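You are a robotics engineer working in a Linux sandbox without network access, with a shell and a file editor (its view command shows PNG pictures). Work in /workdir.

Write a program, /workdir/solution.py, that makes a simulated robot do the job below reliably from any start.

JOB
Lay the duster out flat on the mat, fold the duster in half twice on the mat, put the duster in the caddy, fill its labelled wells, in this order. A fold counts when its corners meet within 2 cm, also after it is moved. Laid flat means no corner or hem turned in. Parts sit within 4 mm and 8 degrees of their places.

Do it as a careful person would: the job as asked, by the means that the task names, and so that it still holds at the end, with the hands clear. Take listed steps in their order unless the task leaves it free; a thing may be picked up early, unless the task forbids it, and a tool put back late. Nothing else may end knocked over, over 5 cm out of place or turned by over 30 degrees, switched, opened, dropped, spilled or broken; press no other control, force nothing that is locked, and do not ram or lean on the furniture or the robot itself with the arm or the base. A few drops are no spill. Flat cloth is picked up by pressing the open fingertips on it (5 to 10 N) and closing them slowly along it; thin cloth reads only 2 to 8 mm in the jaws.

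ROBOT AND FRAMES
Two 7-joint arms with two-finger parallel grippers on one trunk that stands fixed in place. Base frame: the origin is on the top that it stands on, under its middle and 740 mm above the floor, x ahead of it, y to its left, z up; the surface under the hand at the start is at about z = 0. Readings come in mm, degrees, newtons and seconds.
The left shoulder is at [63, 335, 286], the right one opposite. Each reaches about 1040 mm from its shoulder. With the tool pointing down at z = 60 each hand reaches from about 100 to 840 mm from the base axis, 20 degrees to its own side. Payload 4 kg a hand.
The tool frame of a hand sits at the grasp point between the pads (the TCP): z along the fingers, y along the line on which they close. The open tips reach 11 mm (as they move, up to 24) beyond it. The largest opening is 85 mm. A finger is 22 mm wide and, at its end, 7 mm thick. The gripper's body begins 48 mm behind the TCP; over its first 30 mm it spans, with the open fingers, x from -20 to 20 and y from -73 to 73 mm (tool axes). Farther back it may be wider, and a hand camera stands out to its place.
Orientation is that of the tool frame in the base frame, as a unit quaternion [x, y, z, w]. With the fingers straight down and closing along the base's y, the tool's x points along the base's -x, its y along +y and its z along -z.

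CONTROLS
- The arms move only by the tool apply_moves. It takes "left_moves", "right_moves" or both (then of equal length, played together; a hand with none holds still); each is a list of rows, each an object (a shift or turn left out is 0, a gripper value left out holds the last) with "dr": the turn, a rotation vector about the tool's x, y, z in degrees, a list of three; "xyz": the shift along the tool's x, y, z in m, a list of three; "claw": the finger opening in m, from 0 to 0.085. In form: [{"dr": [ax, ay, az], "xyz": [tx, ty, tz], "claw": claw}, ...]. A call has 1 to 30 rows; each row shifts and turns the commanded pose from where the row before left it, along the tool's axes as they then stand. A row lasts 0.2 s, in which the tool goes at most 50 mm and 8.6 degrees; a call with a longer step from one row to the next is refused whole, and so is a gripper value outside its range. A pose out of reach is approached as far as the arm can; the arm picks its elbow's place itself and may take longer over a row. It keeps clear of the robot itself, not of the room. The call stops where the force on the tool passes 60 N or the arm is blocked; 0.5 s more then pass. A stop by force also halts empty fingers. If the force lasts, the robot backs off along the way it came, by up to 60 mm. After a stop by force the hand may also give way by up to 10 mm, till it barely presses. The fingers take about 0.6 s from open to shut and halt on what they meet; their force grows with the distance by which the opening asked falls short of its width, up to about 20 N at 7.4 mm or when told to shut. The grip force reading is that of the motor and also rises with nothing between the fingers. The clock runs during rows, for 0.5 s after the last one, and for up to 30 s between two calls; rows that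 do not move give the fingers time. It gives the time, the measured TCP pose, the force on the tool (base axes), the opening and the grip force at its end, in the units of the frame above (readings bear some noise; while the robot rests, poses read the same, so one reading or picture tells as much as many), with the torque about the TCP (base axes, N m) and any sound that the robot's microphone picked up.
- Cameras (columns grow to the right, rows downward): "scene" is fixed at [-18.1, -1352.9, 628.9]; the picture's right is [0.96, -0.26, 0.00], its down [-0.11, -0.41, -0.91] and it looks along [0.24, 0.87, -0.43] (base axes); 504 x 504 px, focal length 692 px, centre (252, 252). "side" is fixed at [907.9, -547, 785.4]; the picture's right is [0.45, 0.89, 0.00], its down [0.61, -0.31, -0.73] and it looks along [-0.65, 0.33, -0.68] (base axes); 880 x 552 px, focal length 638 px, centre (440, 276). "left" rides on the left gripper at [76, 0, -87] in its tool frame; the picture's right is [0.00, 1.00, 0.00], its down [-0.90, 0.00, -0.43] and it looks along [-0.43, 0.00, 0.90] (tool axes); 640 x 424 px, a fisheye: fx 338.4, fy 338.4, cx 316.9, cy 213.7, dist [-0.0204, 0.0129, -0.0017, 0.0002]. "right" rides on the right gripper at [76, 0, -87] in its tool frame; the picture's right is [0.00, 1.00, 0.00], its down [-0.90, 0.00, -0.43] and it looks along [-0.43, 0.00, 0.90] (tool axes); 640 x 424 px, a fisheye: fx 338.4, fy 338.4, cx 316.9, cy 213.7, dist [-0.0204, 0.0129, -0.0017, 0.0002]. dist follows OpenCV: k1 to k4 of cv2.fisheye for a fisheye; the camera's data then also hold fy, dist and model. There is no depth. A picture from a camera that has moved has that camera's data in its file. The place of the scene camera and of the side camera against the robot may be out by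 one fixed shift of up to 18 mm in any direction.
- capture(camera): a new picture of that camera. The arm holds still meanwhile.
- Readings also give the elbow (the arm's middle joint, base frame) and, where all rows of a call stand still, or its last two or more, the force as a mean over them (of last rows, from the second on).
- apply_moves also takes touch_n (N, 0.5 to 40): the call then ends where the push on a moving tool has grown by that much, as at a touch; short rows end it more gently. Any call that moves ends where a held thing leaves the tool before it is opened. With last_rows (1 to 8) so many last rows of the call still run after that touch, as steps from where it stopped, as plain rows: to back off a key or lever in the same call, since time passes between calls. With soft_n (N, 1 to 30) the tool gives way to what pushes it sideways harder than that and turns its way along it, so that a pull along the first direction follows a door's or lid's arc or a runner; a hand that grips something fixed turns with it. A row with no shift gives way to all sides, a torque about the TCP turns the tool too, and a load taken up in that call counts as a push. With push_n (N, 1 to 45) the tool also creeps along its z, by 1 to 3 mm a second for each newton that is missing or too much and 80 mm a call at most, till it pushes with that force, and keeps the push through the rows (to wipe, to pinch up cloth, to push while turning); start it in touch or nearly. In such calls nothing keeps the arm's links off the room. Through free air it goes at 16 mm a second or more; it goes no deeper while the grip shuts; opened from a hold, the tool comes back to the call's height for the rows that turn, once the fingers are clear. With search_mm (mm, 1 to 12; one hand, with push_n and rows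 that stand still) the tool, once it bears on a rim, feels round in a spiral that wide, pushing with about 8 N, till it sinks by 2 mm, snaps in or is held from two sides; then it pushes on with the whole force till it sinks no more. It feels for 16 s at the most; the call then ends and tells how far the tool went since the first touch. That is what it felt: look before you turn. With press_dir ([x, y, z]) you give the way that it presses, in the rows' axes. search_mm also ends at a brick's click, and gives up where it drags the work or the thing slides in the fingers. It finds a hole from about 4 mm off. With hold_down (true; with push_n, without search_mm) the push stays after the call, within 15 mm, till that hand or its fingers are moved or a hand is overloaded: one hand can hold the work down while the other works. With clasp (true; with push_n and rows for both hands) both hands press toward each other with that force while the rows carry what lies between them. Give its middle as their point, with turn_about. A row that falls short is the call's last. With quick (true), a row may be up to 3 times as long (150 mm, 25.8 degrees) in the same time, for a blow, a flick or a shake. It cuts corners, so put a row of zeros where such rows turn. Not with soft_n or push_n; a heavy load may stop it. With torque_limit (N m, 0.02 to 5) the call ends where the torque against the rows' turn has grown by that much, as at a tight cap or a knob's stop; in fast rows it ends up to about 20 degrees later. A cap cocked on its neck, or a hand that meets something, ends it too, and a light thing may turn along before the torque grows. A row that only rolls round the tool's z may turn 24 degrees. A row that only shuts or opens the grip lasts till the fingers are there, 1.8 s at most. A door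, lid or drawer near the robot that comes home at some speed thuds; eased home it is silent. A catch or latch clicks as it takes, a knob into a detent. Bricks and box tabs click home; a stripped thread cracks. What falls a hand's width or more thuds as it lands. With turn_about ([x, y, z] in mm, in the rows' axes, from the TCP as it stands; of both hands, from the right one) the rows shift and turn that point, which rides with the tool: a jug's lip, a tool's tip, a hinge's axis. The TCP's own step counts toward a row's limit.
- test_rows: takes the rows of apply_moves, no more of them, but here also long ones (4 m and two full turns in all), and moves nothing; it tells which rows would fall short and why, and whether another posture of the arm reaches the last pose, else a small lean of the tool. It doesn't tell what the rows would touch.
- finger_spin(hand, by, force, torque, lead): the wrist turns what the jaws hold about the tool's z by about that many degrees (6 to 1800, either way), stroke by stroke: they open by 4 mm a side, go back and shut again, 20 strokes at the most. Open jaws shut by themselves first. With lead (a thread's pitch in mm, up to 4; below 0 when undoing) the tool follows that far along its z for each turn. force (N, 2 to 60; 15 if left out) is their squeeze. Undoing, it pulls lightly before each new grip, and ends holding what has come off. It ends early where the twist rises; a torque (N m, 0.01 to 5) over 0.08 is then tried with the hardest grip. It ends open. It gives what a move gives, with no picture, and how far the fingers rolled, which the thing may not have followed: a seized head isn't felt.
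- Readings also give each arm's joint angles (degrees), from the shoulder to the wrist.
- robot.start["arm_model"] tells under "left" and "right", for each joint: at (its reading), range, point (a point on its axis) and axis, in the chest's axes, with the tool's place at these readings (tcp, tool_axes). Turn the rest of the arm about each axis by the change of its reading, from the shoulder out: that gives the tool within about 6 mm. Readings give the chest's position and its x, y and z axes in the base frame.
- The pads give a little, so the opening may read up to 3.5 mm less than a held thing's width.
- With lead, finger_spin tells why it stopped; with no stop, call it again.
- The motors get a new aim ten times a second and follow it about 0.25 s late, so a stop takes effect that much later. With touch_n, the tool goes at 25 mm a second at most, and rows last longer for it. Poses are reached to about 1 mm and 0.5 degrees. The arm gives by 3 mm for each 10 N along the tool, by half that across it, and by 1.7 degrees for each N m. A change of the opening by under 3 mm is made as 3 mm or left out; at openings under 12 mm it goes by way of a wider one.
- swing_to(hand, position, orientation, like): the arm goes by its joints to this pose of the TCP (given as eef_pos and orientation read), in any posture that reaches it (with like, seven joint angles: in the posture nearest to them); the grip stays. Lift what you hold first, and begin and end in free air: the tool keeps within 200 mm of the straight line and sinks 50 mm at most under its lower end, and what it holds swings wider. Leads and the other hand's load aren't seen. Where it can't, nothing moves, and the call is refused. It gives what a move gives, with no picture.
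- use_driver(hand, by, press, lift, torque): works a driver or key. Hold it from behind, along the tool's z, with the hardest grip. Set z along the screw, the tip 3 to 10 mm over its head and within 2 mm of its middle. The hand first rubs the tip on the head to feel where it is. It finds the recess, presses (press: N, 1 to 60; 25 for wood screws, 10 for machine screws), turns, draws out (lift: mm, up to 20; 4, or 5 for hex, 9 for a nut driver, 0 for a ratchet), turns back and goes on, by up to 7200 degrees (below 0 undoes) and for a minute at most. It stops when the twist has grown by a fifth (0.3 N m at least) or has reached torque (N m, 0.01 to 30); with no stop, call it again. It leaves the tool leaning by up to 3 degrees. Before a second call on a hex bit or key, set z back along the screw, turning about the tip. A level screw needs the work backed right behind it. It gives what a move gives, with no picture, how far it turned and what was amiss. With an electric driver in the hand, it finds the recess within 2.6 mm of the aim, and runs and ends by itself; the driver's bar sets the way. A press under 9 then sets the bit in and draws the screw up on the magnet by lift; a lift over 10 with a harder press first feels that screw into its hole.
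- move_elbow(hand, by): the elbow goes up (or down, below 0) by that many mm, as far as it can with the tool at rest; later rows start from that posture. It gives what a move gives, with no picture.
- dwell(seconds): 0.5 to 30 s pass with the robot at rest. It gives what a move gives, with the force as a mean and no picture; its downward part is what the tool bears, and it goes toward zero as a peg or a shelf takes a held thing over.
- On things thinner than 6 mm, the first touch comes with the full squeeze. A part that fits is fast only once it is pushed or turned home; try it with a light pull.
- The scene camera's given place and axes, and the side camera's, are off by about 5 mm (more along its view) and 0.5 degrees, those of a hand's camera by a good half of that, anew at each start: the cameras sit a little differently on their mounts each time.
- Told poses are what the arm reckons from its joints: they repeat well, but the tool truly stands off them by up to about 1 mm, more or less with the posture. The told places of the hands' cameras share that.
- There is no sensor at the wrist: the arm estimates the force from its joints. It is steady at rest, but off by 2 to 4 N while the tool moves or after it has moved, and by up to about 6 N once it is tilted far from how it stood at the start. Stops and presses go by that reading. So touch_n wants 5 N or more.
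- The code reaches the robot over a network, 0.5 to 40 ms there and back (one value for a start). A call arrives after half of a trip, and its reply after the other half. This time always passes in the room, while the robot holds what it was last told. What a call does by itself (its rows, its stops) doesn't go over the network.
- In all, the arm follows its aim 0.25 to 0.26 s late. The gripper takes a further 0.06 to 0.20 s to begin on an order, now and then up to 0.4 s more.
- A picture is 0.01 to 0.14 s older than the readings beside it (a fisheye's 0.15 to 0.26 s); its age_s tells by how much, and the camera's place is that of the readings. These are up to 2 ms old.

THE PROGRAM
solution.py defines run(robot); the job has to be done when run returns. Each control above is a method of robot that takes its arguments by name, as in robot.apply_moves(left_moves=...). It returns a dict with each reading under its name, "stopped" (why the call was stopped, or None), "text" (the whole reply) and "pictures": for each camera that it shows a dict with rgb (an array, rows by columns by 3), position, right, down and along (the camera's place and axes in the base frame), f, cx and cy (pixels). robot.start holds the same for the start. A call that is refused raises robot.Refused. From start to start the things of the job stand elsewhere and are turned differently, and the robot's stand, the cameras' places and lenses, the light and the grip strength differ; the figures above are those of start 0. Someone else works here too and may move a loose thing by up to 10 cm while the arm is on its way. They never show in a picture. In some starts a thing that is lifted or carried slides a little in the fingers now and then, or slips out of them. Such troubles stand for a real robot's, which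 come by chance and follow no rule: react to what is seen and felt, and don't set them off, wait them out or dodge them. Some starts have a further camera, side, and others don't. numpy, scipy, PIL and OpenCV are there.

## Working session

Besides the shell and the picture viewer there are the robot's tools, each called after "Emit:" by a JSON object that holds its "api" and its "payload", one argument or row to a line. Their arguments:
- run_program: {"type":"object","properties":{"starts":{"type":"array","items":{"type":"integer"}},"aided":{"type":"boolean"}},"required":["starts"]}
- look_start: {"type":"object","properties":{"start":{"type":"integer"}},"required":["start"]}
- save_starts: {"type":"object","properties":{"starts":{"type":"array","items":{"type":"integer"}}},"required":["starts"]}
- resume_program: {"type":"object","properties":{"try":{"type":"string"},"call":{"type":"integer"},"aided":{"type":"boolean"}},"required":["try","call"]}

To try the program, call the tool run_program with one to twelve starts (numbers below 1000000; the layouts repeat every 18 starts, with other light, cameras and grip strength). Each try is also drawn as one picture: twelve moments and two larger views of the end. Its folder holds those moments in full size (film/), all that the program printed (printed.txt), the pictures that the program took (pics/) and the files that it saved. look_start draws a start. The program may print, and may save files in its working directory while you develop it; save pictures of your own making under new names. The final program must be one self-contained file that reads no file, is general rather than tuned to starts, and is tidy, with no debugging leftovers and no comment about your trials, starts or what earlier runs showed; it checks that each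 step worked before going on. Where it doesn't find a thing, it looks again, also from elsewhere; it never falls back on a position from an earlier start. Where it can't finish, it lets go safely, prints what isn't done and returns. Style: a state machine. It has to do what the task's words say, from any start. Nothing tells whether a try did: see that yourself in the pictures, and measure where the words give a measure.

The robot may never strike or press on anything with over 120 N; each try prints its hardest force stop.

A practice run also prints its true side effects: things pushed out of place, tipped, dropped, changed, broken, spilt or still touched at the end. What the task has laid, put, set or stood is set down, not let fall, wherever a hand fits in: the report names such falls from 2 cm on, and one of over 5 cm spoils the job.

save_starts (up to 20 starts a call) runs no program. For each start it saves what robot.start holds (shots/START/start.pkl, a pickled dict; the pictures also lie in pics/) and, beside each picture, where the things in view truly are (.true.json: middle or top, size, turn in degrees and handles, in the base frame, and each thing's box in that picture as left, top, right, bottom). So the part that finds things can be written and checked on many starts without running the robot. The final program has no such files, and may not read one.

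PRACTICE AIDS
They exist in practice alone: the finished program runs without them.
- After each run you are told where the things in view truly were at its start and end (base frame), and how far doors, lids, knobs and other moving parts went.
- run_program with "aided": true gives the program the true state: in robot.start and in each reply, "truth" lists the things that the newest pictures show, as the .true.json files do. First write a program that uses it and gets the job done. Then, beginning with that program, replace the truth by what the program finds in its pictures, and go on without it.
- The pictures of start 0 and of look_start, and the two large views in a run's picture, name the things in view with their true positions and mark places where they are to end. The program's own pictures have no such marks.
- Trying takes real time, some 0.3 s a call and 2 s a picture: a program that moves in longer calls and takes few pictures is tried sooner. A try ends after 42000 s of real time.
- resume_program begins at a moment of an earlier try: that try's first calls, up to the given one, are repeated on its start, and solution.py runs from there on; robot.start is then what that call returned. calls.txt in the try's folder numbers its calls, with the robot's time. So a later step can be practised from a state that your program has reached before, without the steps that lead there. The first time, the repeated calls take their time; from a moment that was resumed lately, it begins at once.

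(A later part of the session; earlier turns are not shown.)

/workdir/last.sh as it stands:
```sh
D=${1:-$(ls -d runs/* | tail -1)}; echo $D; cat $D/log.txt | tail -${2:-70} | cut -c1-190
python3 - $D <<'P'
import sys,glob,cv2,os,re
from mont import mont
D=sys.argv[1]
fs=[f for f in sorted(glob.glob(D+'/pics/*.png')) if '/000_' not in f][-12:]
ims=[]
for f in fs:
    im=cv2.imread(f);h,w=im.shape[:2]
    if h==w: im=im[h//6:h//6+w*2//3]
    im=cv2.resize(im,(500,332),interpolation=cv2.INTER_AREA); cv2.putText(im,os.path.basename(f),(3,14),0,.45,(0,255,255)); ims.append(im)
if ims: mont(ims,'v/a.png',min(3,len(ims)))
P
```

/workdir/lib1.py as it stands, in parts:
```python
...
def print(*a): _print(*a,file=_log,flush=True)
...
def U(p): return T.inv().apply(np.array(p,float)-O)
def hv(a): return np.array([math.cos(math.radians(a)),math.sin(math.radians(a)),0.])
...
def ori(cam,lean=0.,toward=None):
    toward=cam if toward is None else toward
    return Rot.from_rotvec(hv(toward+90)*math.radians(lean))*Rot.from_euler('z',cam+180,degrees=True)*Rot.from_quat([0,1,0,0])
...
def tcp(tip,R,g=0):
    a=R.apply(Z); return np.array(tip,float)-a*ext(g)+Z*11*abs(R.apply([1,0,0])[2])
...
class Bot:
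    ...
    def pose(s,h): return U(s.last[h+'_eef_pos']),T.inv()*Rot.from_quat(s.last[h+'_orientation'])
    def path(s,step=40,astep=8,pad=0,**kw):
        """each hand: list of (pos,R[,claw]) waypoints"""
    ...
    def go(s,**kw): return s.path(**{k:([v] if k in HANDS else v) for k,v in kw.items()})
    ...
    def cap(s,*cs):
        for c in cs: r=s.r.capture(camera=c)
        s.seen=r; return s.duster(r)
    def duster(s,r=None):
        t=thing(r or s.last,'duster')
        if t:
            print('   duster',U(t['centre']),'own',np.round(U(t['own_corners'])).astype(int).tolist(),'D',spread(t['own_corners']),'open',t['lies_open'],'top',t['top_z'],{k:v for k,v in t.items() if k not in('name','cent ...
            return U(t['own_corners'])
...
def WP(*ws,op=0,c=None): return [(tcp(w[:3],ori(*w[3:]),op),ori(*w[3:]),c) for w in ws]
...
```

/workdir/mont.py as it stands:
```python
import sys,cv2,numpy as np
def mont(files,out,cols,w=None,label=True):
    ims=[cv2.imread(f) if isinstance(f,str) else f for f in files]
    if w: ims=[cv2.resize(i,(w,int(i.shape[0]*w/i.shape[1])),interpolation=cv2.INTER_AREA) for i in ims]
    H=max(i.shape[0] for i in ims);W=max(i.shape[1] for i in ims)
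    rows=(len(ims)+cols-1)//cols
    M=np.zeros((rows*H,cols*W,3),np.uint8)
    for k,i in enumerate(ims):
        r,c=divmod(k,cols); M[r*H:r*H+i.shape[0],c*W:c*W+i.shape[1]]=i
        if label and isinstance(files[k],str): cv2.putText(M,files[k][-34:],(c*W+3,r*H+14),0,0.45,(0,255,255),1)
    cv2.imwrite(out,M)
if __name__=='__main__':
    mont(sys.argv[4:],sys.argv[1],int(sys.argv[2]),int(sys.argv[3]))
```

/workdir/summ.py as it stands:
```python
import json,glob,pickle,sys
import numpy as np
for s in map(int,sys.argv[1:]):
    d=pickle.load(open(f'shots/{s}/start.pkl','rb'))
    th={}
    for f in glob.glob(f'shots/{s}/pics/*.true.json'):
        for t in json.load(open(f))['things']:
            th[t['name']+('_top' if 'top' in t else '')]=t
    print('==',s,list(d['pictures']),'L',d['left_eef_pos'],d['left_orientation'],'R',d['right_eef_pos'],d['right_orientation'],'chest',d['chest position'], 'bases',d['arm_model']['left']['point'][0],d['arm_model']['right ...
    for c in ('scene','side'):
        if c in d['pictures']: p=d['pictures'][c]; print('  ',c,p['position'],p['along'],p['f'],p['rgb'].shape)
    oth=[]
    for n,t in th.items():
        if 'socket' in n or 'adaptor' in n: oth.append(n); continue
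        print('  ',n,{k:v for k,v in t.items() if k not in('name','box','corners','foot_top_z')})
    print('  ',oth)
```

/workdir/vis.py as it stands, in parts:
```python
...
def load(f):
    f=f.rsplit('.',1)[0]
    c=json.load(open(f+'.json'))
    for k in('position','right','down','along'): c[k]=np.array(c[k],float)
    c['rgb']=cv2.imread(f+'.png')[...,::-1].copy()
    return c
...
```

View /workdir/v/a.png

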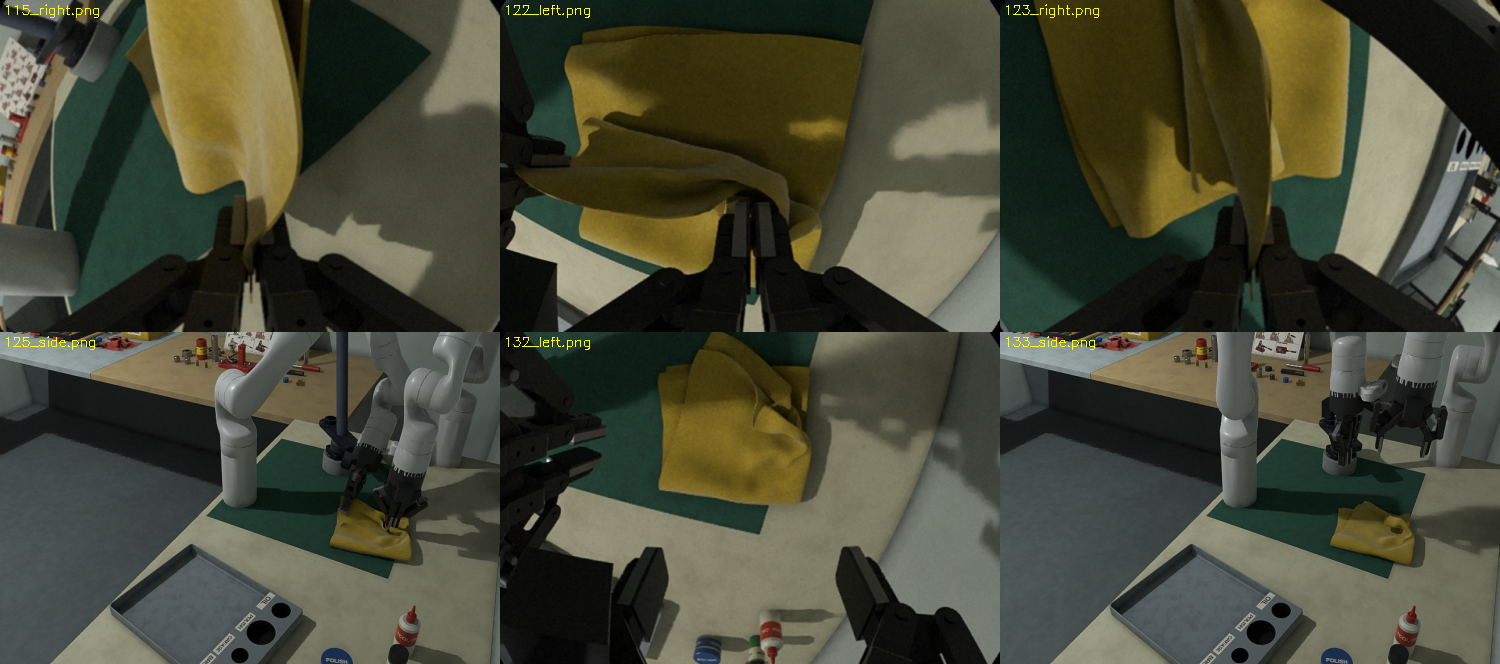

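```bash
cd /workdir; python3 -c "
import cv2,numpy as np
a=cv2.imread('runs/054_start4/pics/122_left.png')[90:380,0:480]
a=cv2.resize(a,None,fx=2,fy=2,interpolation=cv2.INTER_CUBIC)
b=cv2.imread('runs/054_start4/pics/132_left.png')[0:240,180:420]
b=cv2.resize(b,(580,580),interpolation=cv2.INTER_CUBIC)
cv2.imwrite('v/b.png',np.clip(np.hstack([a,b])*1.6,0,255).astype('uint8'))"
```

```text
(no output)
```

View /workdir/v/b.png

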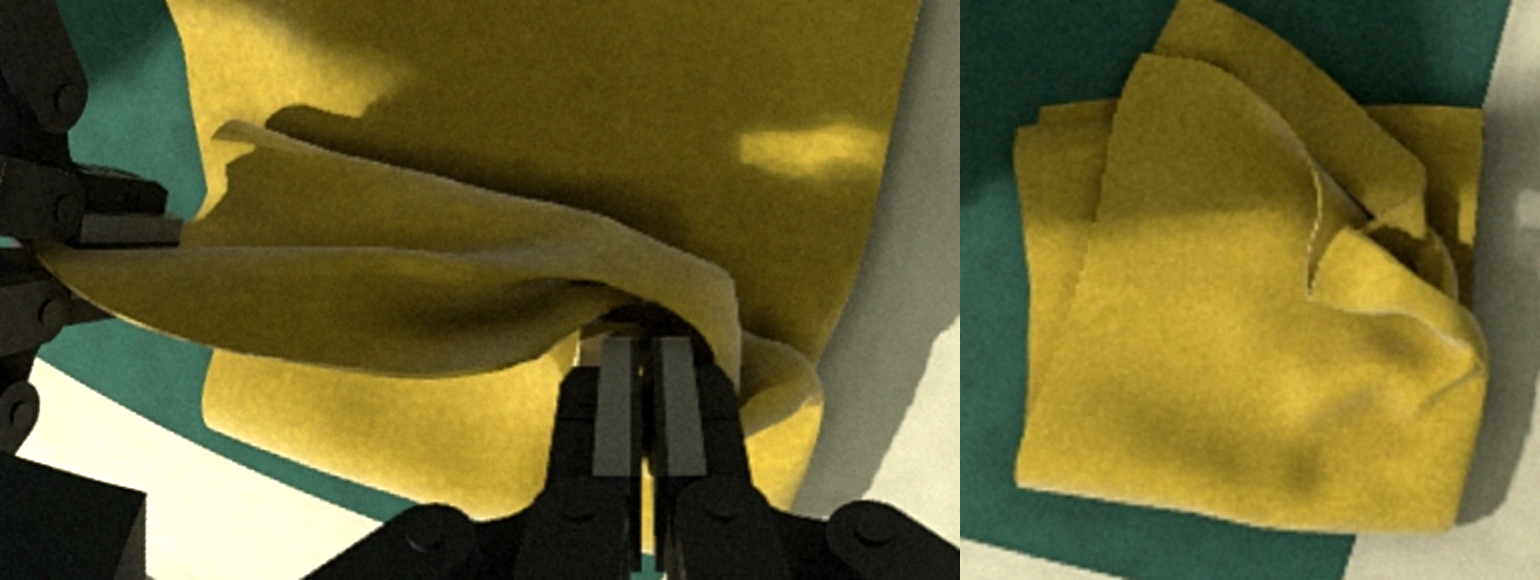

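```bash
cd /workdir; cat >> lib1.py <<'E'
def page(b,F,V,dv,du=38,lean=45,pics=1):
    FL=F+180;v=V+dv
    b.path(right=WP((FL+105,v,80,90,45,0),(FL+60,v,112,90,18,0),(FL,v,125,90,15,180)),step=20);c=b.duster()
    if pics:b.cap('scene','right')
    F=c[2:,0].mean();FL=F+180
    b.path(right=WP((FL-65,v,100,90,38,178),(FL-115,v,55,90,lean,175)),step=20);c=b.duster()
    if pics:b.cap('scene','right')
    F=c[2:,0].mean();v=c[2:,1].mean()+dv
    b.path(right=WP((F+du,v,15,90,lean,175)),step=15);c=b.duster()
    if pics:b.cap('right')
    b.go(right=(None,None,20),pad=1);b.duster()
    b.go(right=(b.pose('right')[0]+[-40,3,18],None),step=15);b.duster()
    b.go(right=(b.pose('right')[0]+[20,0,110],ori(90)));b.duster()
    b.go(right=([140,90,280],ori(90,10,-90)))
    b.cap('right','side')
E
cat > e45.py <<'E'
def run(robot):
    b=Bot(robot)
    ur,vs=250,208
    R=ori(150,50,5)
    b.go(right=([ur+5,vs-58,52],R),step=12);b.duster()
    b.go(right=(None,None,0),pad=2);c=b.duster()
    p,R=b.pose('right');print('# in jaws',R.inv().apply(c[:2]-p))
    b.cap('right')
    b.go(left=(None,None,30),pad=1)
    b.go(left=(b.pose('left')[0]+[-60,20,120],ori(0)));b.duster()
    b.go(left=([-60,290,330],ori(0)))
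    b.cap('right')
    b.path(right=[([290,135,50],ori(100,50,0)),([350,125,60],ori(90,50,0))],step=20);c=b.duster()
    p,R=b.pose('right');d=R.inv().apply(c[:2]-p);print('# in jaws',d)
    b.cap('right','side')
    page(b,c[2:,0].mean(),c[2:,1].mean(),np.linalg.norm(d.mean(0)))
E
cat lib1.py e45.py > solution.py; sed -n 78,86p runs/054_start4/calls.txt
```

```text
78 163.8 s apply_moves
79 165.3 s apply_moves
80 167.0 s apply_moves
81 175.1 s swing_to
82 177.4 s apply_moves
83 179.1 s apply_moves
84 180.8 s apply_moves
85 182.3 s apply_moves
86 182.3 s capture
```

Emit:
{"api": "resume_program", "payload": {
  "try": "054_start4",
  "call": 83,
  "aided": true
}}

```text
start 4: the program ran to its end; ended at 202 s after 24 calls; force stops 0; side effects: none; picture: runs/055_start4/film.png
truly, at the start (base frame, mm): duster middle [393.0, -526.0, 17.0], its own corners [[247.0, -512.0, 12.0], [364.0, -676.0, 5.0], [498.0, -587.0, 5.0], [402.0, -381.0, 5.0]], 34% lying open; mat top [110.0, -103.0, 2.0], turned 45.0 degrees; caddy top [391.0, -525.0, 4.0], turned 34.0 degrees; caddy middle [423.0, -503.0, 13.0], turned -56.0 degrees; tool oil dropper middle [174.0, -436.0, 54.0], turned -32.0 degrees; polish tin middle [396.0, -254.0, 23.0], turned 71.0 degrees; grease stick middle [266.0, -404.0, 40.0], turned 110.0 degrees; round brush middle [287.0, -322.0, 53.0], turned -50.0 degrees; deep twenty-four socket middle [585.0, -682.0, 33.0], turned -57.0 degrees; spark plug socket middle [641.0, -623.0, 32.0], turned -66.0 degrees; short thirty-two socket middle [524.0, -744.0, 19.0], turned 151.0 degrees; tall socket extension middle [639.0, -740.0, 63.0], turned -75.0 degrees; deep eighteen socket middle [576.0, -797.0, 33.0], turned 165.0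 degrees; drive adaptor middle [705.0, -565.0, 20.0], turned -58.0 degrees; deep twenty-seven socket middle [699.0, -679.0, 33.0], turned -60.0 degrees; short twenty-four socket middle [756.0, -619.0, 19.0], turned 175.0 degrees
truly, at the end (base frame, mm): duster middle [317.0, -65.0, 9.0], its own corners [[226.0, -69.0, 9.0], [220.0, -96.0, 24.0], [193.0, -61.0, 3.0], [197.0, -77.0, 5.0]], 26% lying open; mat top [110.0, -103.0, 2.0], turned 45.0 degrees; caddy top [391.0, -525.0, 4.0], turned 34.0 degrees; caddy middle [423.0, -503.0, 13.0], turned -56.0 degrees; tool oil dropper middle [601.0, -171.0, 54.0], turned 146.0 degrees; polish tin middle [616.0, -317.0, 23.0], turned 65.0 degrees; grease stick middle [652.0, -227.0, 40.0], turned -96.0 degrees; round brush middle [767.0, -304.0, 14.0], turned 64.0 degrees
```

```bash
cd /workdir; cat > lg.sh <<'E'
sh last.sh "$1" 300 | grep -vE 'swing' | sed -E 's/rt=[0-9]+ //; s/elb.*\]//; s/g=[0-9.]+ //; s/duster \[[^]]*\] own //; s/ \{\}//' | uniq | cut -c1-140
E
sh lg.sh
```

```text
runs/055_start4
t=180.2 r [255.5 150.2  52.8] F=[-1.7, -1.1, 0.5] gap=22.1 J=[  1  56   2  92 -32  77 126]  
   [[293, 98, 3], [284, 105, 1], [-65, 51, 3], [-55, 42, 6]] D (362, 362) open 0.41 top 132.0
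t=181.7 r [255.5 150.2  52.7] F=[-1.6, -1.2, 0.6] gap=2.5 J=[  1  56   2  92 -32  77 126]  
   [[293, 100, 3], [284, 107, 1], [-65, 51, 3], [-55, 42, 5]] D (362, 362) open 0.41 top 132.0
# in jaws [[-79.5  -9.8   6.4]
 [-71.3  -5.9  14.7]]
   [[293, 100, 3], [284, 107, 1], [-65, 51, 3], [-55, 42, 5]] D (362, 362) open 0.41 top 132.0
t=183.0 l [207.9 180.7 141.8] F=[1.5, 0.0, 1.9] gap=30.0 J=[ 67  29  12 114   6   6 -18]  
t=184.7 l [147.2 201.  261.5] F=[-0.3, -0.2, -0.3] gap=30.0 J=[54 27  2 79 -1 74 -7]  
   [[293, 100, 3], [284, 107, 1], [-65, 51, 3], [-55, 42, 5]] D (362, 362) open 0.47 top 78.0
t=187.2 l [-58.5 289.3 329.9] F=[-1.2, 1.0, 0.9] gap=30.0 J=[ 45  -3   3 106   0  78   4]  
   [[293, 100, 3], [284, 107, 1], [-65, 51, 3], [-55, 42, 5]] D (362, 362) open 0.47 top 77.0
t=189.9 r [349.1 124.2  59.6] F=[-1.3, -0.4, 0.8] gap=2.5 J=[  0  60  19  82 -37  91  79]  
   [[374, 64, 22], [368, 71, 9], [16, 95, 3], [27, 85, 5]] D (360, 360) open 0.47 top 68.0
# in jaws [[-59.8  45.    4.9]
 [-53.4  50.9  18.1]]
   [[373, 64, 22], [368, 71, 9], [16, 95, 3], [27, 85, 5]] D (359, 360) open 0.47 top 68.0
t=193.1 r [194.8 165.7 147.5] F=[0.6, -1.5, 0.7] gap=2.5 J=[ 80  25  44 118  -3  42   8]  
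   [[184, 83, 122], [199, 88, 110], [29, 91, 3], [43, 81, 5]] D (170, 201) open 0.3 top 168.0
   [[185, 83, 123], [199, 88, 111], [29, 91, 3], [43, 81, 5]] D (170, 202) open 0.3 top 168.0
t=195.2 r [ 83.8 165.8  73. ] F=[-0.8, -0.5, -0.6] gap=2.5 J=[104  53  39 105   9  55 -32]  
   [[62, 120, 20], [85, 98, 29], [29, 91, 3], [43, 81, 5]] D (56, 62) open 0.27 top 80.0
   [[62, 122, 20], [84, 98, 29], [29, 91, 3], [43, 81, 5]] D (56, 61) open 0.27 top 80.0
t=196.6 r [ 57.9 162.7  32.3] F=[-0.2, -1.1, -0.1] gap=2.5 J=[102  58  31 101  10  56 -40]  
   [[59, 107, 10], [81, 83, 23], [29, 88, 3], [43, 80, 5]] D (53, 56) open 0.26 top 43.0
t=197.7 r [ 57.7 162.4  33. ] F=[-0.4, -0.7, -0.2] gap=20.4 J=[102  58  32 101  10  56 -40]  
   [[59, 107, 9], [76, 83, 23], [29, 88, 3], [43, 80, 5]] D (47, 51) open 0.26 top 35.0
t=198.8 r [ 17.  165.6  51.3] F=[-0.8, -0.9, -0.6] gap=20.4 J=[102  56  28  96  12  64 -43]  
   [[58, 106, 9], [73, 83, 24], [29, 88, 3], [43, 80, 5]] D (44, 49) open 0.26 top 33.0
t=199.9 r [ 26.2 165.4 102.4] F=[0.4, -1.2, -0.8] gap=20.4 J=[ 92  36  24 108   8  52 -32]  
   [[58, 106, 9], [73, 83, 24], [29, 88, 3], [43, 80, 5]] D (44, 49) open 0.26 top 33.0
t=201.7 r [139.5  89.7 281.1] F=[-0.6, -0.8, 0.2] gap=20.4 J=[ 80 -11  32 121   7  59  -6]  
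   [[58, 106, 9], [73, 83, 24], [29, 88, 3], [43, 80, 5]] D (44, 49) open 0.26 top 33.0
```

View /workdir/v/a.png

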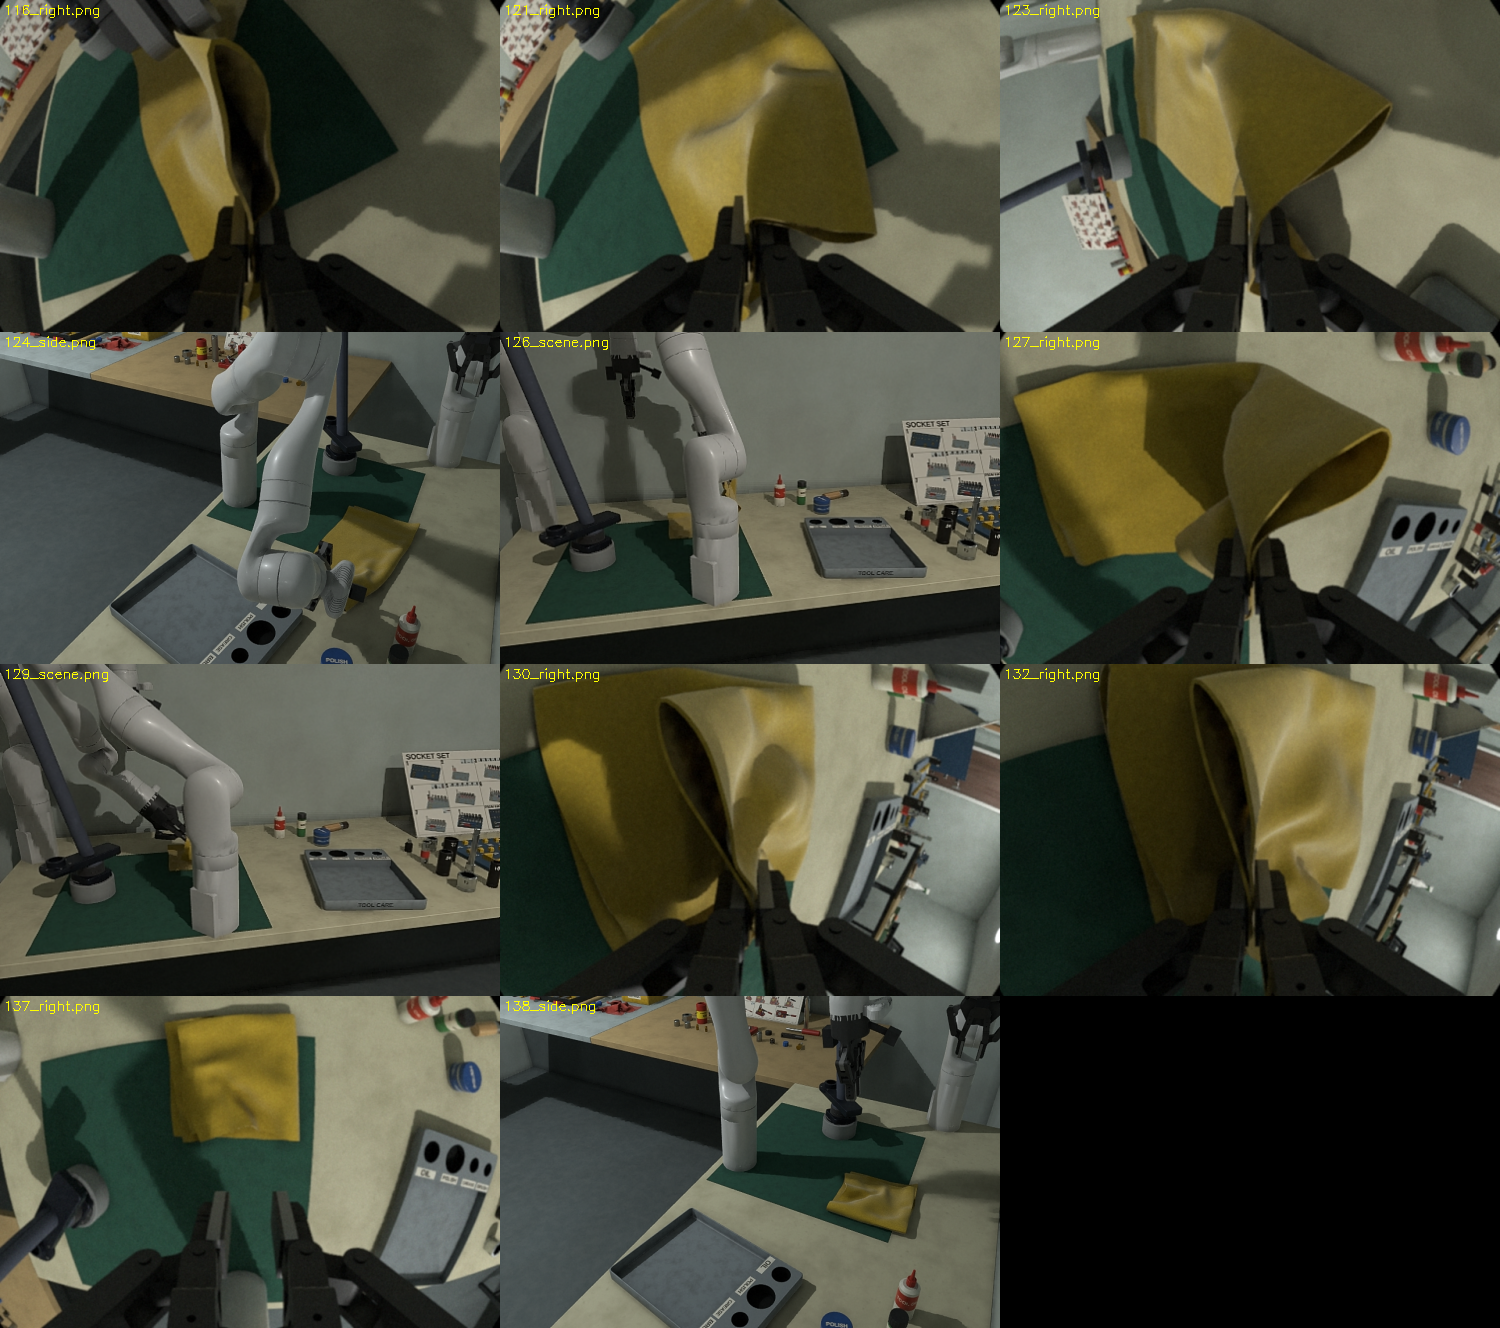

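```bash
cd /workdir; cat > e46.py <<'E'
def run(robot):
    b=Bot(robot)
    b.path(right=[([275,75,50],ori(110,50,0)),([335,40,60],ori(95,50,0))],left=[([255,185,120],ori(0,25,180)),([315,165,70],ori(0,25,180))],step=20);c=b.duster()
    b.go(left=(None,None,30),pad=1)
    b.go(left=(b.pose('left')[0]+[-60,20,120],ori(0)));b.duster()
    b.go(left=([-60,290,330],ori(0)));c=b.duster()
    b.cap('right')
    page(b,c[2:,0].mean(),c[2:,1].mean(),20,du=42)
E
sed -i "s/b.cap('scene','right')/b.cap('side','right')/" lib1.py
cat lib1.py e46.py > solution.py
```

```text
(no output)
```

Emit:
{"api": "resume_program", "payload": {
  "try": "054_start4",
  "call": 86,
  "aided": true
}}

```text
start 4: the program ran to its end; ended at 204 s after 19 calls; force stops 0; side effects: none; picture: runs/056_start4/film.png
truly, at the start (base frame, mm): duster middle [393.0, -526.0, 17.0], its own corners [[247.0, -512.0, 12.0], [364.0, -676.0, 5.0], [498.0, -587.0, 5.0], [402.0, -381.0, 5.0]], 34% lying open; mat top [110.0, -103.0, 2.0], turned 45.0 degrees; caddy top [391.0, -525.0, 4.0], turned 34.0 degrees; caddy middle [423.0, -503.0, 13.0], turned -56.0 degrees; tool oil dropper middle [174.0, -436.0, 54.0], turned -32.0 degrees; polish tin middle [396.0, -254.0, 23.0], turned 71.0 degrees; grease stick middle [266.0, -404.0, 40.0], turned 110.0 degrees; round brush middle [287.0, -322.0, 53.0], turned -50.0 degrees; deep twenty-four socket middle [585.0, -682.0, 33.0], turned -57.0 degrees; spark plug socket middle [641.0, -623.0, 32.0], turned -66.0 degrees; short thirty-two socket middle [524.0, -744.0, 19.0], turned 151.0 degrees; tall socket extension middle [639.0, -740.0, 63.0], turned -75.0 degrees; deep eighteen socket middle [576.0, -797.0, 33.0],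 turned 165.0 degrees; drive adaptor middle [705.0, -565.0, 20.0], turned -58.0 degrees; deep twenty-seven socket middle [699.0, -679.0, 33.0], turned -60.0 degrees; short twenty-four socket middle [756.0, -619.0, 19.0], turned 175.0 degrees
truly, at the end (base frame, mm): duster middle [282.0, -87.0, 9.0], its own corners [[171.0, -39.0, 14.0], [180.0, -48.0, 14.0], [164.0, -59.0, 3.0], [161.0, -70.0, 5.0]], 26% lying open; mat top [110.0, -103.0, 2.0], turned 45.0 degrees; caddy top [391.0, -525.0, 4.0], turned 34.0 degrees; caddy middle [423.0, -503.0, 13.0], turned -56.0 degrees; tool oil dropper middle [601.0, -171.0, 54.0], turned 146.0 degrees; polish tin middle [616.0, -317.0, 23.0], turned 65.0 degrees; grease stick middle [652.0, -227.0, 40.0], turned -96.0 degrees; round brush middle [767.0, -304.0, 14.0], turned 64.0 degrees
```

```bash
cd /workdir; sh lg.sh
```

```text
runs/056_start4
t=184.6 l [315.3 165.7  69.8] F=[-0.2, -0.7, 2.2] gap=2.0 J=[ 58  48   4  87   3  21 -14]  
t=184.6 r [334.9  40.2  60.7] F=[-1.2, -1.5, 0.9] gap=2.8 J=[ -5  56  20  95 -32  84  93]  
   [[349, 19, 70], [338, 21, 60], [11, 69, 3], [19, 59, 5]] D (342, 348) open 0.46 top 78.0
t=185.9 l [315.2 165.7  69.7] F=[-0.1, -0.7, 2.2] gap=30.0 J=[ 58  48   4  87   3  21 -14]  
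t=187.4 l [254.3 185.  190.7] F=[-0.5, 0.9, 0.6] gap=30.0 J=[53 45  0 60  0 75 -8]  
   [[349, 19, 70], [338, 21, 60], [11, 69, 3], [20, 58, 5]] D (341, 348) open 0.48 top 77.0
t=190.4 l [-58.  289.1 330.8] F=[0.8, 0.6, 1.1] gap=30.0 J=[ 42  -3   0 105   0  78   4]  
   [[349, 19, 70], [338, 21, 60], [11, 69, 3], [20, 58, 5]] D (341, 348) open 0.48 top 78.0
t=193.5 r [190.   84.5 147.9] F=[-0.4, -1.0, -0.6] gap=2.8 J=[ 95  18  58 132   0  37   7]  
   [[185, 64, 162], [190, 66, 151], [12, 69, 3], [21, 59, 5]] D (178, 235) open 0.32 top 171.0
t=196.8 r [63.5 84.6 73.3] F=[0.6, -1.2, 0.2] gap=2.5 J=[107  47  28 115  14  54 -48]  
   [[53, 64, 84], [62, 66, 77], [12, 69, 3], [21, 59, 5]] D (50, 91) open 0.26 top 91.0
t=198.1 r [41.4 84.9 32.8] F=[0.0, -0.7, 0.5] gap=2.5 J=[103  52  19 111  18  54 -56]  
   [[31, 65, 44], [40, 66, 37], [12, 69, 3], [21, 59, 5]] D (28, 45) open 0.26 top 54.0
t=199.2 r [41.5 84.8 32.8] F=[0.0, -0.9, 0.3] gap=19.6 J=[103  52  19 111  18  54 -56]  
   [[23, 76, 40], [32, 77, 34], [11, 69, 3], [18, 57, 4]] D (24, 41) open 0.26 top 42.0
t=200.3 r [ 0.4 87.8 50.8] F=[-0.4, -2.1, 0.2] gap=19.6 J=[103  51  15 105  18  62 -59]  
   [[8, 88, 33], [15, 87, 24], [8, 70, 3], [14, 59, 5]] D (29, 40) open 0.26 top 39.0
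t=202.2 r [ 20.4  89.1 161.7] F=[1.2, -0.2, 0.2] gap=19.6 J=[ 67  12   2 124  -1  44 -19]  
   [[-2, 88, 14], [11, 88, 14], [7, 69, 3], [13, 59, 5]] D (33, 34) open 0.26 top 39.0
t=203.7 r [139.7  89.2 279.9] F=[-0.8, -0.6, -0.1] gap=19.6 J=[ 55  -9  12 121   2  58   1]  
   [[-2, 88, 14], [11, 88, 14], [7, 69, 3], [13, 59, 5]] D (33, 34) open 0.26 top 39.0
```

View /workdir/v/a.png

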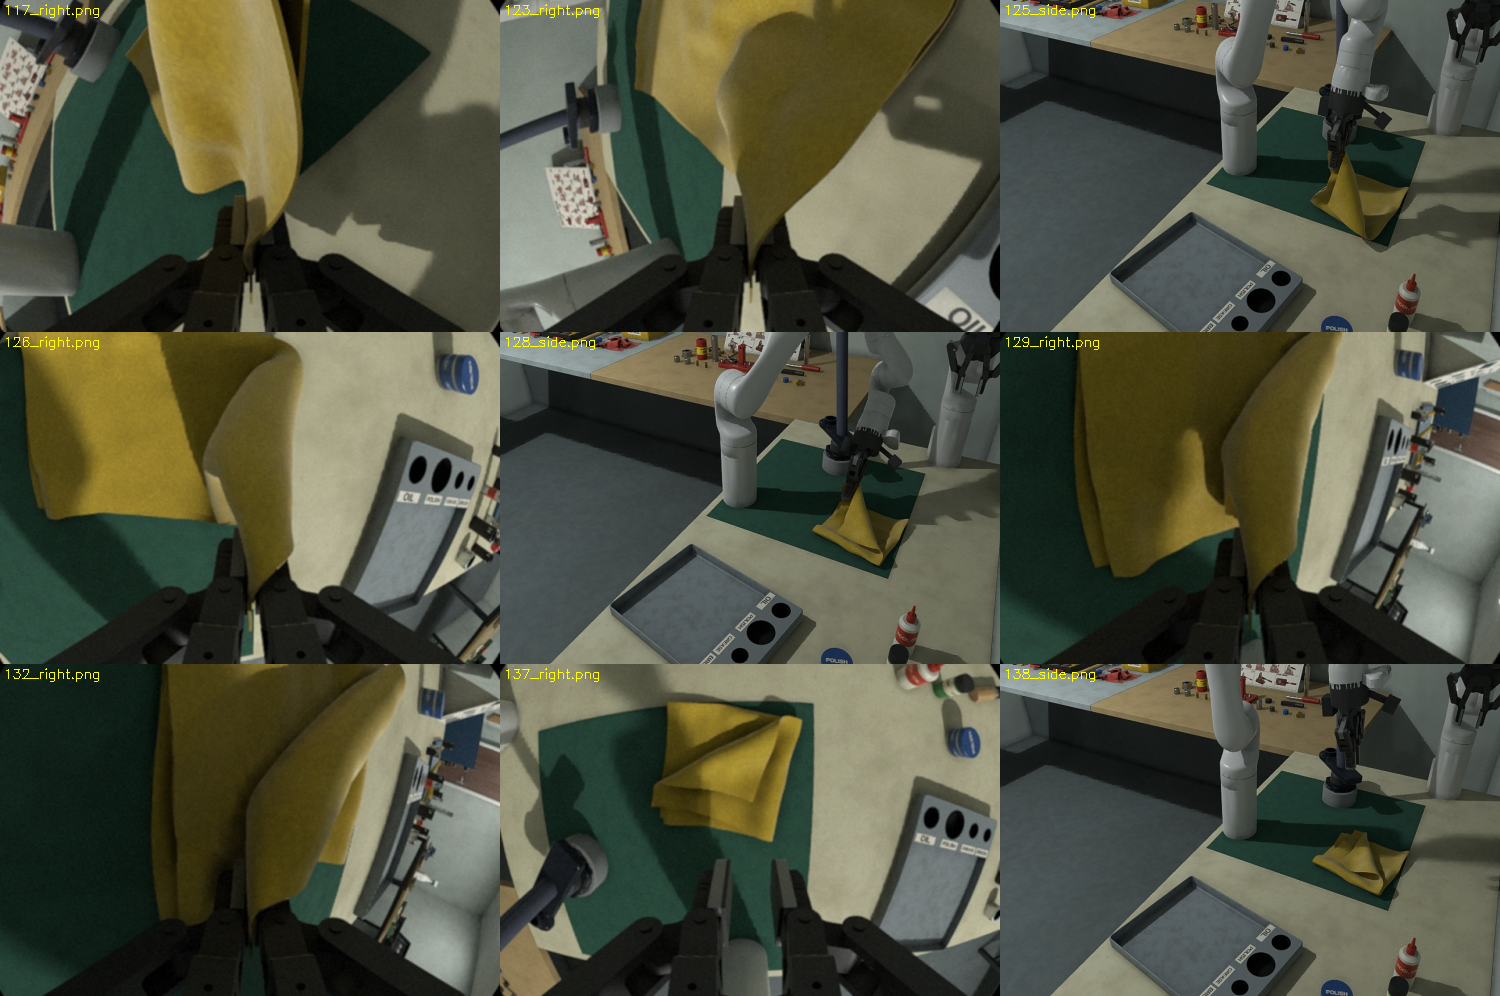

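```bash
cd /workdir; cat >> lib1.py <<'E'
def oy(cam,lean,tw):
    return ori(90,lean,tw)*Rot.from_euler('z',90-cam,degrees=True)
def page(b,F,V,dv,du=42,lean=45,pics=1,yaw=25):
    FL=F+180;v=V+dv
    def W(*ws): return [(tcp(w[:3],oy(*w[3:])),oy(*w[3:])) for w in ws]
    b.path(right=W((FL+105,v,80,90+yaw/2,45,0),(FL+60,v,112,90+yaw,18,0),(FL,v,125,90+yaw,15,180)),step=20);c=b.duster()
    if pics:b.cap('side','right')
    F=c[2:,0].mean();FL=F+180
    b.path(right=W((FL-65,v,100,90+yaw,38,178),(FL-115,v,55,90+yaw*.6,lean,175)),step=20);c=b.duster()
    if pics:b.cap('side','right')
    F=c[2:,0].mean();v=c[2:,1].mean()+dv
    b.path(right=W((F+du,v,15,90,lean,175)),step=15);c=b.duster()
    if pics:b.cap('right')
    b.go(right=(None,None,20),pad=1);b.duster()
    b.go(right=(b.pose('right')[0]+[-40,3,18],None),step=15);b.duster()
    b.go(right=(b.pose('right')[0]+[20,0,110],ori(90)));b.duster()
    b.go(right=([120,70,230],ori(90,10,-90)))
    b.cap('right','side')
E
cat > e47.py <<'E'
def run(robot):
    b=Bot(robot)
    ur,vs=250,208
    R=ori(145,50,5);RL=ori(0,32,180)
    b.go(right=([ur+7,vs-78,43],R),left=(tcp([ur-31,vs-25,125],RL),RL),step=12);b.duster()
    b.go(right=(None,None,0),pad=2);c=b.duster()
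    p,R=b.pose('right');d=R.inv().apply(c[:2]-p);print('# in jaws',d)
    b.path(right=[([275,100,50],ori(110,50,0)),([335,72,60],ori(95,50,0))],left=[([255,185,110],ori(0,25,180)),([315,170,70],ori(0,25,180))],step=20);c=b.duster()
    b.go(left=(None,None,30),pad=1)
    b.path(left=[(b.pose('left')[0]+[-60,20,120],ori(0)),([-60,290,330],ori(0))]);c=b.duster()
    b.cap('right')
    page(b,c[2:,0].mean(),c[2:,1].mean(),abs(d.mean(0)[0]))
E
cat lib1.py e47.py > solution.py
```

```text
(no output)
```

Emit:
{"api": "resume_program", "payload": {
  "try": "054_start4",
  "call": 83,
  "aided": true
}}

```text
start 4: the program ran to its end; ended at 203 s after 20 calls; force stops 0; side effects: none; picture: runs/057_start4/film.png
truly, at the start (base frame, mm): duster middle [393.0, -526.0, 17.0], its own corners [[247.0, -512.0, 12.0], [364.0, -676.0, 5.0], [498.0, -587.0, 5.0], [402.0, -381.0, 5.0]], 34% lying open; mat top [110.0, -103.0, 2.0], turned 45.0 degrees; caddy top [391.0, -525.0, 4.0], turned 34.0 degrees; caddy middle [423.0, -503.0, 13.0], turned -56.0 degrees; tool oil dropper middle [174.0, -436.0, 54.0], turned -32.0 degrees; polish tin middle [396.0, -254.0, 23.0], turned 71.0 degrees; grease stick middle [266.0, -404.0, 40.0], turned 110.0 degrees; round brush middle [287.0, -322.0, 53.0], turned -50.0 degrees; deep twenty-four socket middle [585.0, -682.0, 33.0], turned -57.0 degrees; spark plug socket middle [641.0, -623.0, 32.0], turned -66.0 degrees; short thirty-two socket middle [524.0, -744.0, 19.0], turned 151.0 degrees; tall socket extension middle [639.0, -740.0, 63.0], turned -75.0 degrees; deep eighteen socket middle [576.0, -797.0, 33.0], turned 165.0 degrees; drive adaptor middle [705.0, -565.0, 20.0], turned -58.0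 degrees; deep twenty-seven socket middle [699.0, -679.0, 33.0], turned -60.0 degrees; short twenty-four socket middle [756.0, -619.0, 19.0], turned 175.0 degrees
truly, at the end (base frame, mm): duster middle [294.0, -73.0, 9.0], its own corners [[179.0, -52.0, 3.0], [190.0, -57.0, 12.0], [176.0, -60.0, 3.0], [175.0, -73.0, 5.0]], 26% lying open; mat top [110.0, -103.0, 2.0], turned 45.0 degrees; caddy top [391.0, -525.0, 4.0], turned 34.0 degrees; caddy middle [423.0, -503.0, 13.0], turned -56.0 degrees; tool oil dropper middle [601.0, -171.0, 54.0], turned 146.0 degrees; polish tin middle [616.0, -317.0, 23.0], turned 65.0 degrees; grease stick middle [652.0, -227.0, 40.0], turned -96.0 degrees; round brush middle [767.0, -304.0, 14.0], turned 64.0 degrees
```

```bash
cd /workdir; sh lg.sh
```

```text
runs/057_start4
t=180.4 l [207.  183.3 151.7] F=[-0.3, 0.1, 2.4] gap=2.0 J=[ 66  28  12 113   6   8 -18]  
t=180.4 r [256.8 130.   43.3] F=[-1.6, -2.0, 1.2] gap=22.1 J=[  0  56   4  95 -32  76 124]  
   [[293, 105, 1], [284, 108, 1], [-63, 52, 3], [-54, 44, 6]] D (360, 360) open 0.41 top 142.0
t=181.9 r [256.8 130.   43.3] F=[-1.5, -1.9, 1.3] gap=2.5 J=[  0  56   4  95 -32  76 124]  
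   [[293, 101, 7], [280, 107, 2], [-62, 52, 3], [-53, 45, 6]] D (359, 359) open 0.4 top 141.0
# in jaws [[-58.5   7.5  -2.9]
 [-50.4  10.3  10.2]]
t=184.2 l [314.5 169.8  69.8] F=[0.7, 0.7, 3.2] gap=2.0 J=[ 58  47   4  87   4  21 -14]  
t=184.2 r [335.7  72.   60.3] F=[-1.0, -1.1, 1.0] gap=2.5 J=[ -2  57  19  91 -34  86  90]  
   [[346, 14, 49], [339, 22, 38], [8, 81, 3], [16, 71, 5]] D (345, 348) open 0.45 top 72.0
t=185.5 l [314.4 169.8  69.5] F=[0.5, 0.4, 3.1] gap=30.0 J=[ 58  47   4  87   4  21 -14]  
t=189.5 l [-59.2 288.3 330.8] F=[-0.7, 1.7, 1.5] gap=30.0 J=[ 40  -3   0 105   0  78   4]  
   [[346, 15, 49], [339, 22, 38], [8, 82, 3], [16, 71, 5]] D (344, 347) open 0.47 top 72.0
t=192.7 r [186.1 131.7 150.1] F=[-0.5, -1.3, -0.6] gap=2.5 J=[ 83  21  45 123   0  40  30]  
   [[199, 73, 149], [214, 83, 143], [18, 77, 3], [25, 68, 5]] D (196, 241) open 0.29 top 166.0
t=195.5 r [ 69.2 133.4  73.5] F=[0.6, -0.6, -0.9] gap=2.5 J=[105  51  34 108  12  56 -25]  
   [[69, 74, 75], [85, 81, 75], [18, 77, 3], [25, 68, 5]] D (67, 99) open 0.26 top 84.0
t=197.2 r [ 47.3 128.3  33.2] F=[0.4, -0.9, 0.1] gap=2.5 J=[103  55  27 106  13  55 -47]  
   [[35, 75, 14], [54, 74, 26], [16, 77, 3], [25, 67, 6]] D (38, 45) open 0.25 top 44.0
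t=198.3 r [ 47.1 128.4  33.3] F=[0.3, -0.7, -0.7] gap=20.4 J=[103  55  27 106  13  55 -46]  
   [[35, 71, 13], [49, 74, 22], [16, 77, 3], [25, 67, 5]] D (33, 38) open 0.26 top 42.0
t=199.4 r [  6.2 131.7  51.5] F=[-0.6, -1.5, -1.0] gap=20.4 J=[103  53  22 100  14  63 -49]  
   [[13, 85, 3], [24, 89, 12], [16, 77, 3], [25, 67, 5]] D (22, 23) open 0.26 top 34.0
t=201.1 r [ 25.8 131.  161.4] F=[0.6, -0.5, 0.6] gap=20.4 J=[ 72  16  12 118  -4  46 -12]  
   [[13, 85, 3], [24, 89, 12], [16, 77, 3], [25, 67, 5]] D (22, 23) open 0.26 top 34.0
t=202.6 r [119.8  69.6 229.9] F=[1.9, -0.3, -0.5] gap=20.4 J=[ 65  -8  16 130   4  48  -6]  
   [[13, 85, 3], [24, 89, 12], [16, 77, 3], [25, 67, 5]] D (22, 23) open 0.26 top 34.0
```

View /workdir/v/a.png

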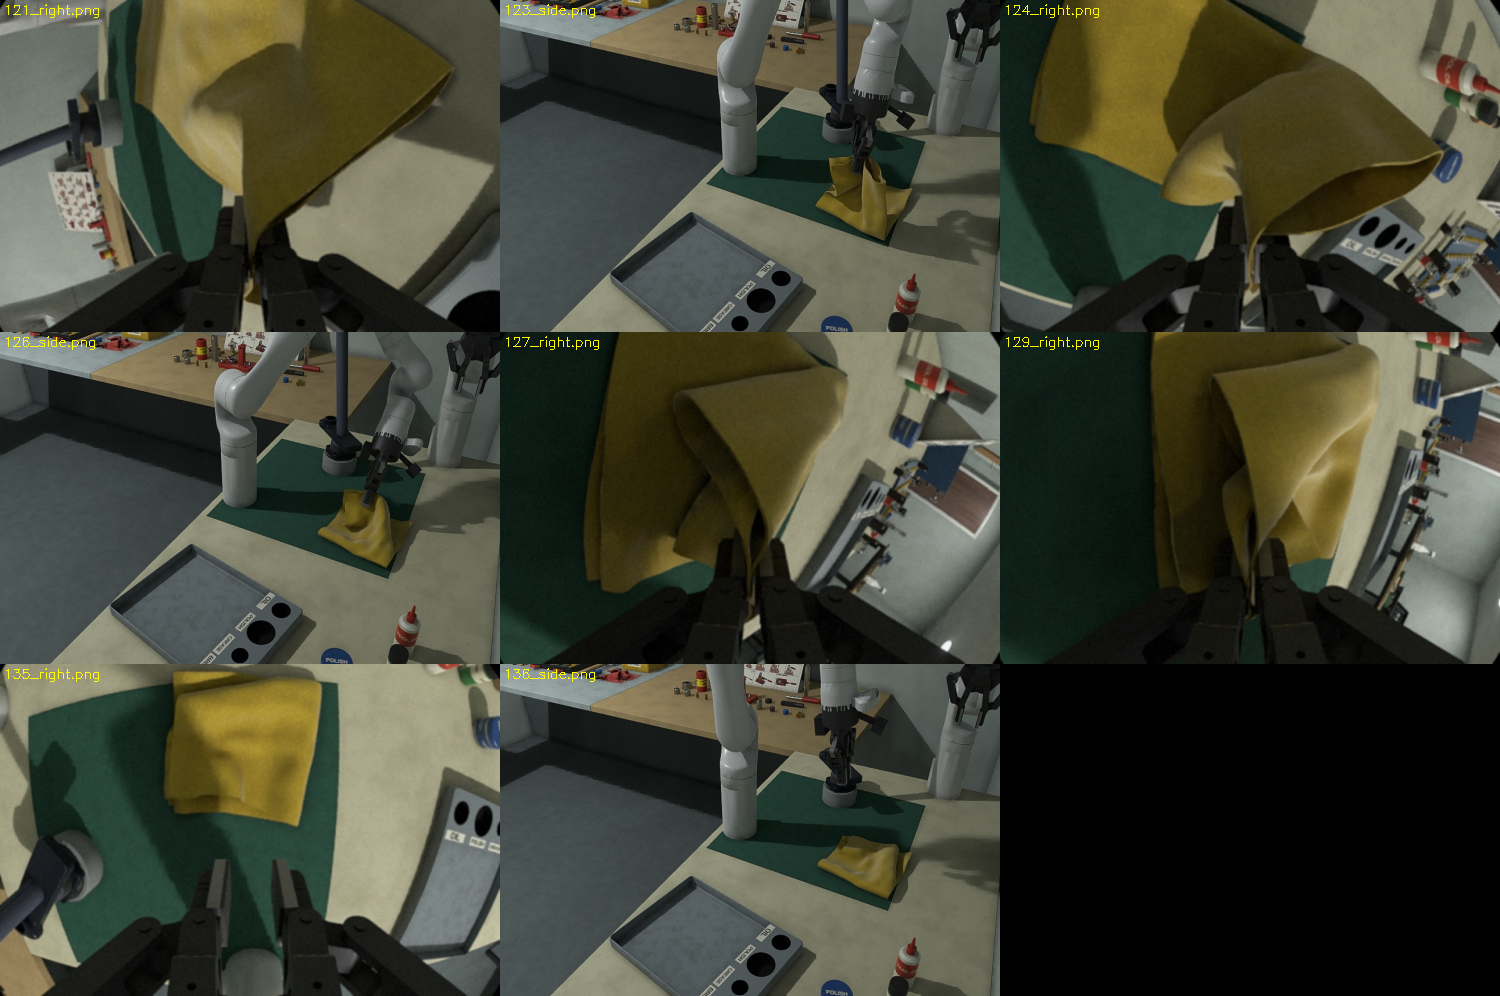

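```bash
cd /workdir; cat e32.py; tail -3 runs/057_start4/calls.txt; python3 summ.py 0 1 2 3 4 5 6 7 8 9 10 11 12 13 14 15 16 17 2>&1 | head -5 | cut -c1-200; python3 - <<'E'
import json,glob,numpy as np
from lib1 import U,hv
for s in range(18):
    T={}
    for f in glob.glob(f'shots/{s}/**/*.true.json',recursive=True):
        j=json.load(open(f)); j=j['things'] if isinstance(j,dict) and 'things' in j else j
        for t in j:
            if t['name']=='caddy' and 'top' in t: T=t
    m=U(T['top']);a=(T['yaw']+90)%90-45
    n=hv(a);e=hv(a+90)
    _=print
    import sys
    sys.stdout.write(f"{s} {m[:2].round()} {a:.0f} blockcorner {(m-n*116+e*194)[:2].round()} near {(m-n*116-e*116)[:2].round()}\n")
E
```

```text
def run(robot):
    b=Bot(robot)
    c=b.duster(robot.start)
    b.go(left=([-150,230,420],ori(0,-10),85))
    p=np.array([-14,141,0]);R=ori(90)
    b.go(right=(p+[0,-40,170],R,60))
    b.cap('right')
    b.path(right=[(tcp(p+Z*60,R,60),R),(tcp(p+Z*10,R,60),R)])
    b.cap('right')
    b.go(right=(tcp(p+Z*8,R,0),R,0),pad=3);b.duster()
    b.cap('right')
    b.path(right=WP((0,141,60,90),(70,141,160,90),(130,141,230,90)),step=25);b.duster()
    b.cap('side','right')
    m=np.array([497,-100,0]);a=-11;e=hv(a+90)
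    def at(s,z,l=0): q=m+e*s; return (q[0],q[1],z,a,l,a+90)
    b.path(right=WP((300,40,235,50),(420,-150,230,10),at(-190,215)),step=30);b.duster()
    b.cap('side')
    b.path(right=WP(at(-130,190),at(-60,150),at(10,100)),step=20);b.duster()
    b.cap('side')
    b.path(right=WP(at(55,55,5),at(88,20,10)),step=20);b.duster()
    b.cap('side')
    b.go(right=(None,None,30),pad=1);b.duster()
    b.go(right=(b.pose('right')[0]+e*10+Z*80,None,60))
    b.go(right=([470,-100,260],ori(a)))
    b.cap('side','right')
101 202.6 s apply_moves
102 202.6 s capture
103 202.6 s capture
== 0 ['scene', 'right', 'left', 'side'] L [543.2, -6.2, 289.9] [0.0, 1.0, 0.0, 0.0] R [468.8, -579.8, 261.8] [0.0, 1.0, 0.0, 0.001] chest [-0.1, -0.2, 285.9] bases [60.0, 330.0, -128.3] [60.0, -330.0,
   scene [  -18.1 -1352.9   628.9] [ 0.2397  0.8727 -0.4253] 692.4 (504, 504, 3)
   side [ 907.9 -547.   785.4] [-0.6515  0.3277 -0.6842] 638.5 (552, 880, 3)
   duster {'centre': [408.0, -481.0, 17.0], 'top_z': 55.0, 'own_corners': [[263.0, -501.0, 12.0], [415.0, -634.0, 5.0], [525.0, -516.0, 5.0], [384.0, -338.0, 5.0]], 'lies_open': 0.34}
   mat_top {'top': [110.0, -103.0, 2.0], 'size': [464.0, 464.0], 'yaw': 45.0}
0 [476. -57.] 3 blockcorner [350. 130.] near [ 366. -179.]
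1 [464. -82.] -3 blockcorner [358. 118.] near [ 342. -192.]
2 [ 485. -120.] -1 blockcorner [372.  76.] near [ 367. -234.]
3 [535. -48.] 22 blockcorner [354.  88.] near [ 470. -199.]
4 [ 497. -100.] -11 blockcorner [420. 113.] near [ 361. -191.]
5 [493.   6.] 2 blockcorner [370. 196.] near [ 381. -114.]
6 [491. -89.] 9 blockcorner [346.  84.] near [ 394. -222.]
7 [506. -46.] -1 blockcorner [393. 150.] near [ 388. -160.]
8 [474. -91.] 5 blockcorner [342.  92.] near [ 369. -217.]
9 [498. -78.] 0 blockcorner [382. 116.] near [ 382. -194.]
10 [481.  33.] -9 blockcorner [397. 242.] near [348. -64.]
11 [496.   0.] 7 blockcorner [358. 178.] near [ 395. -129.]
12 [501.   5.] 4 blockcorner [372. 190.] near [ 394. -119.]
13 [498. -34.] -3 blockcorner [392. 166.] near [ 376. -144.]
14 [518. -63.] 5 blockcorner [386. 120.] near [ 413. -189.]
15 [ 494. -105.] -4 blockcorner [391.  97.] near [ 370. -212.]
16 [499.   8.] 10 blockcorner [351. 179.] near [ 405. -126.]
17 [478. -81.] -19 blockcorner [431. 141.] near [ 331. -153.]
```

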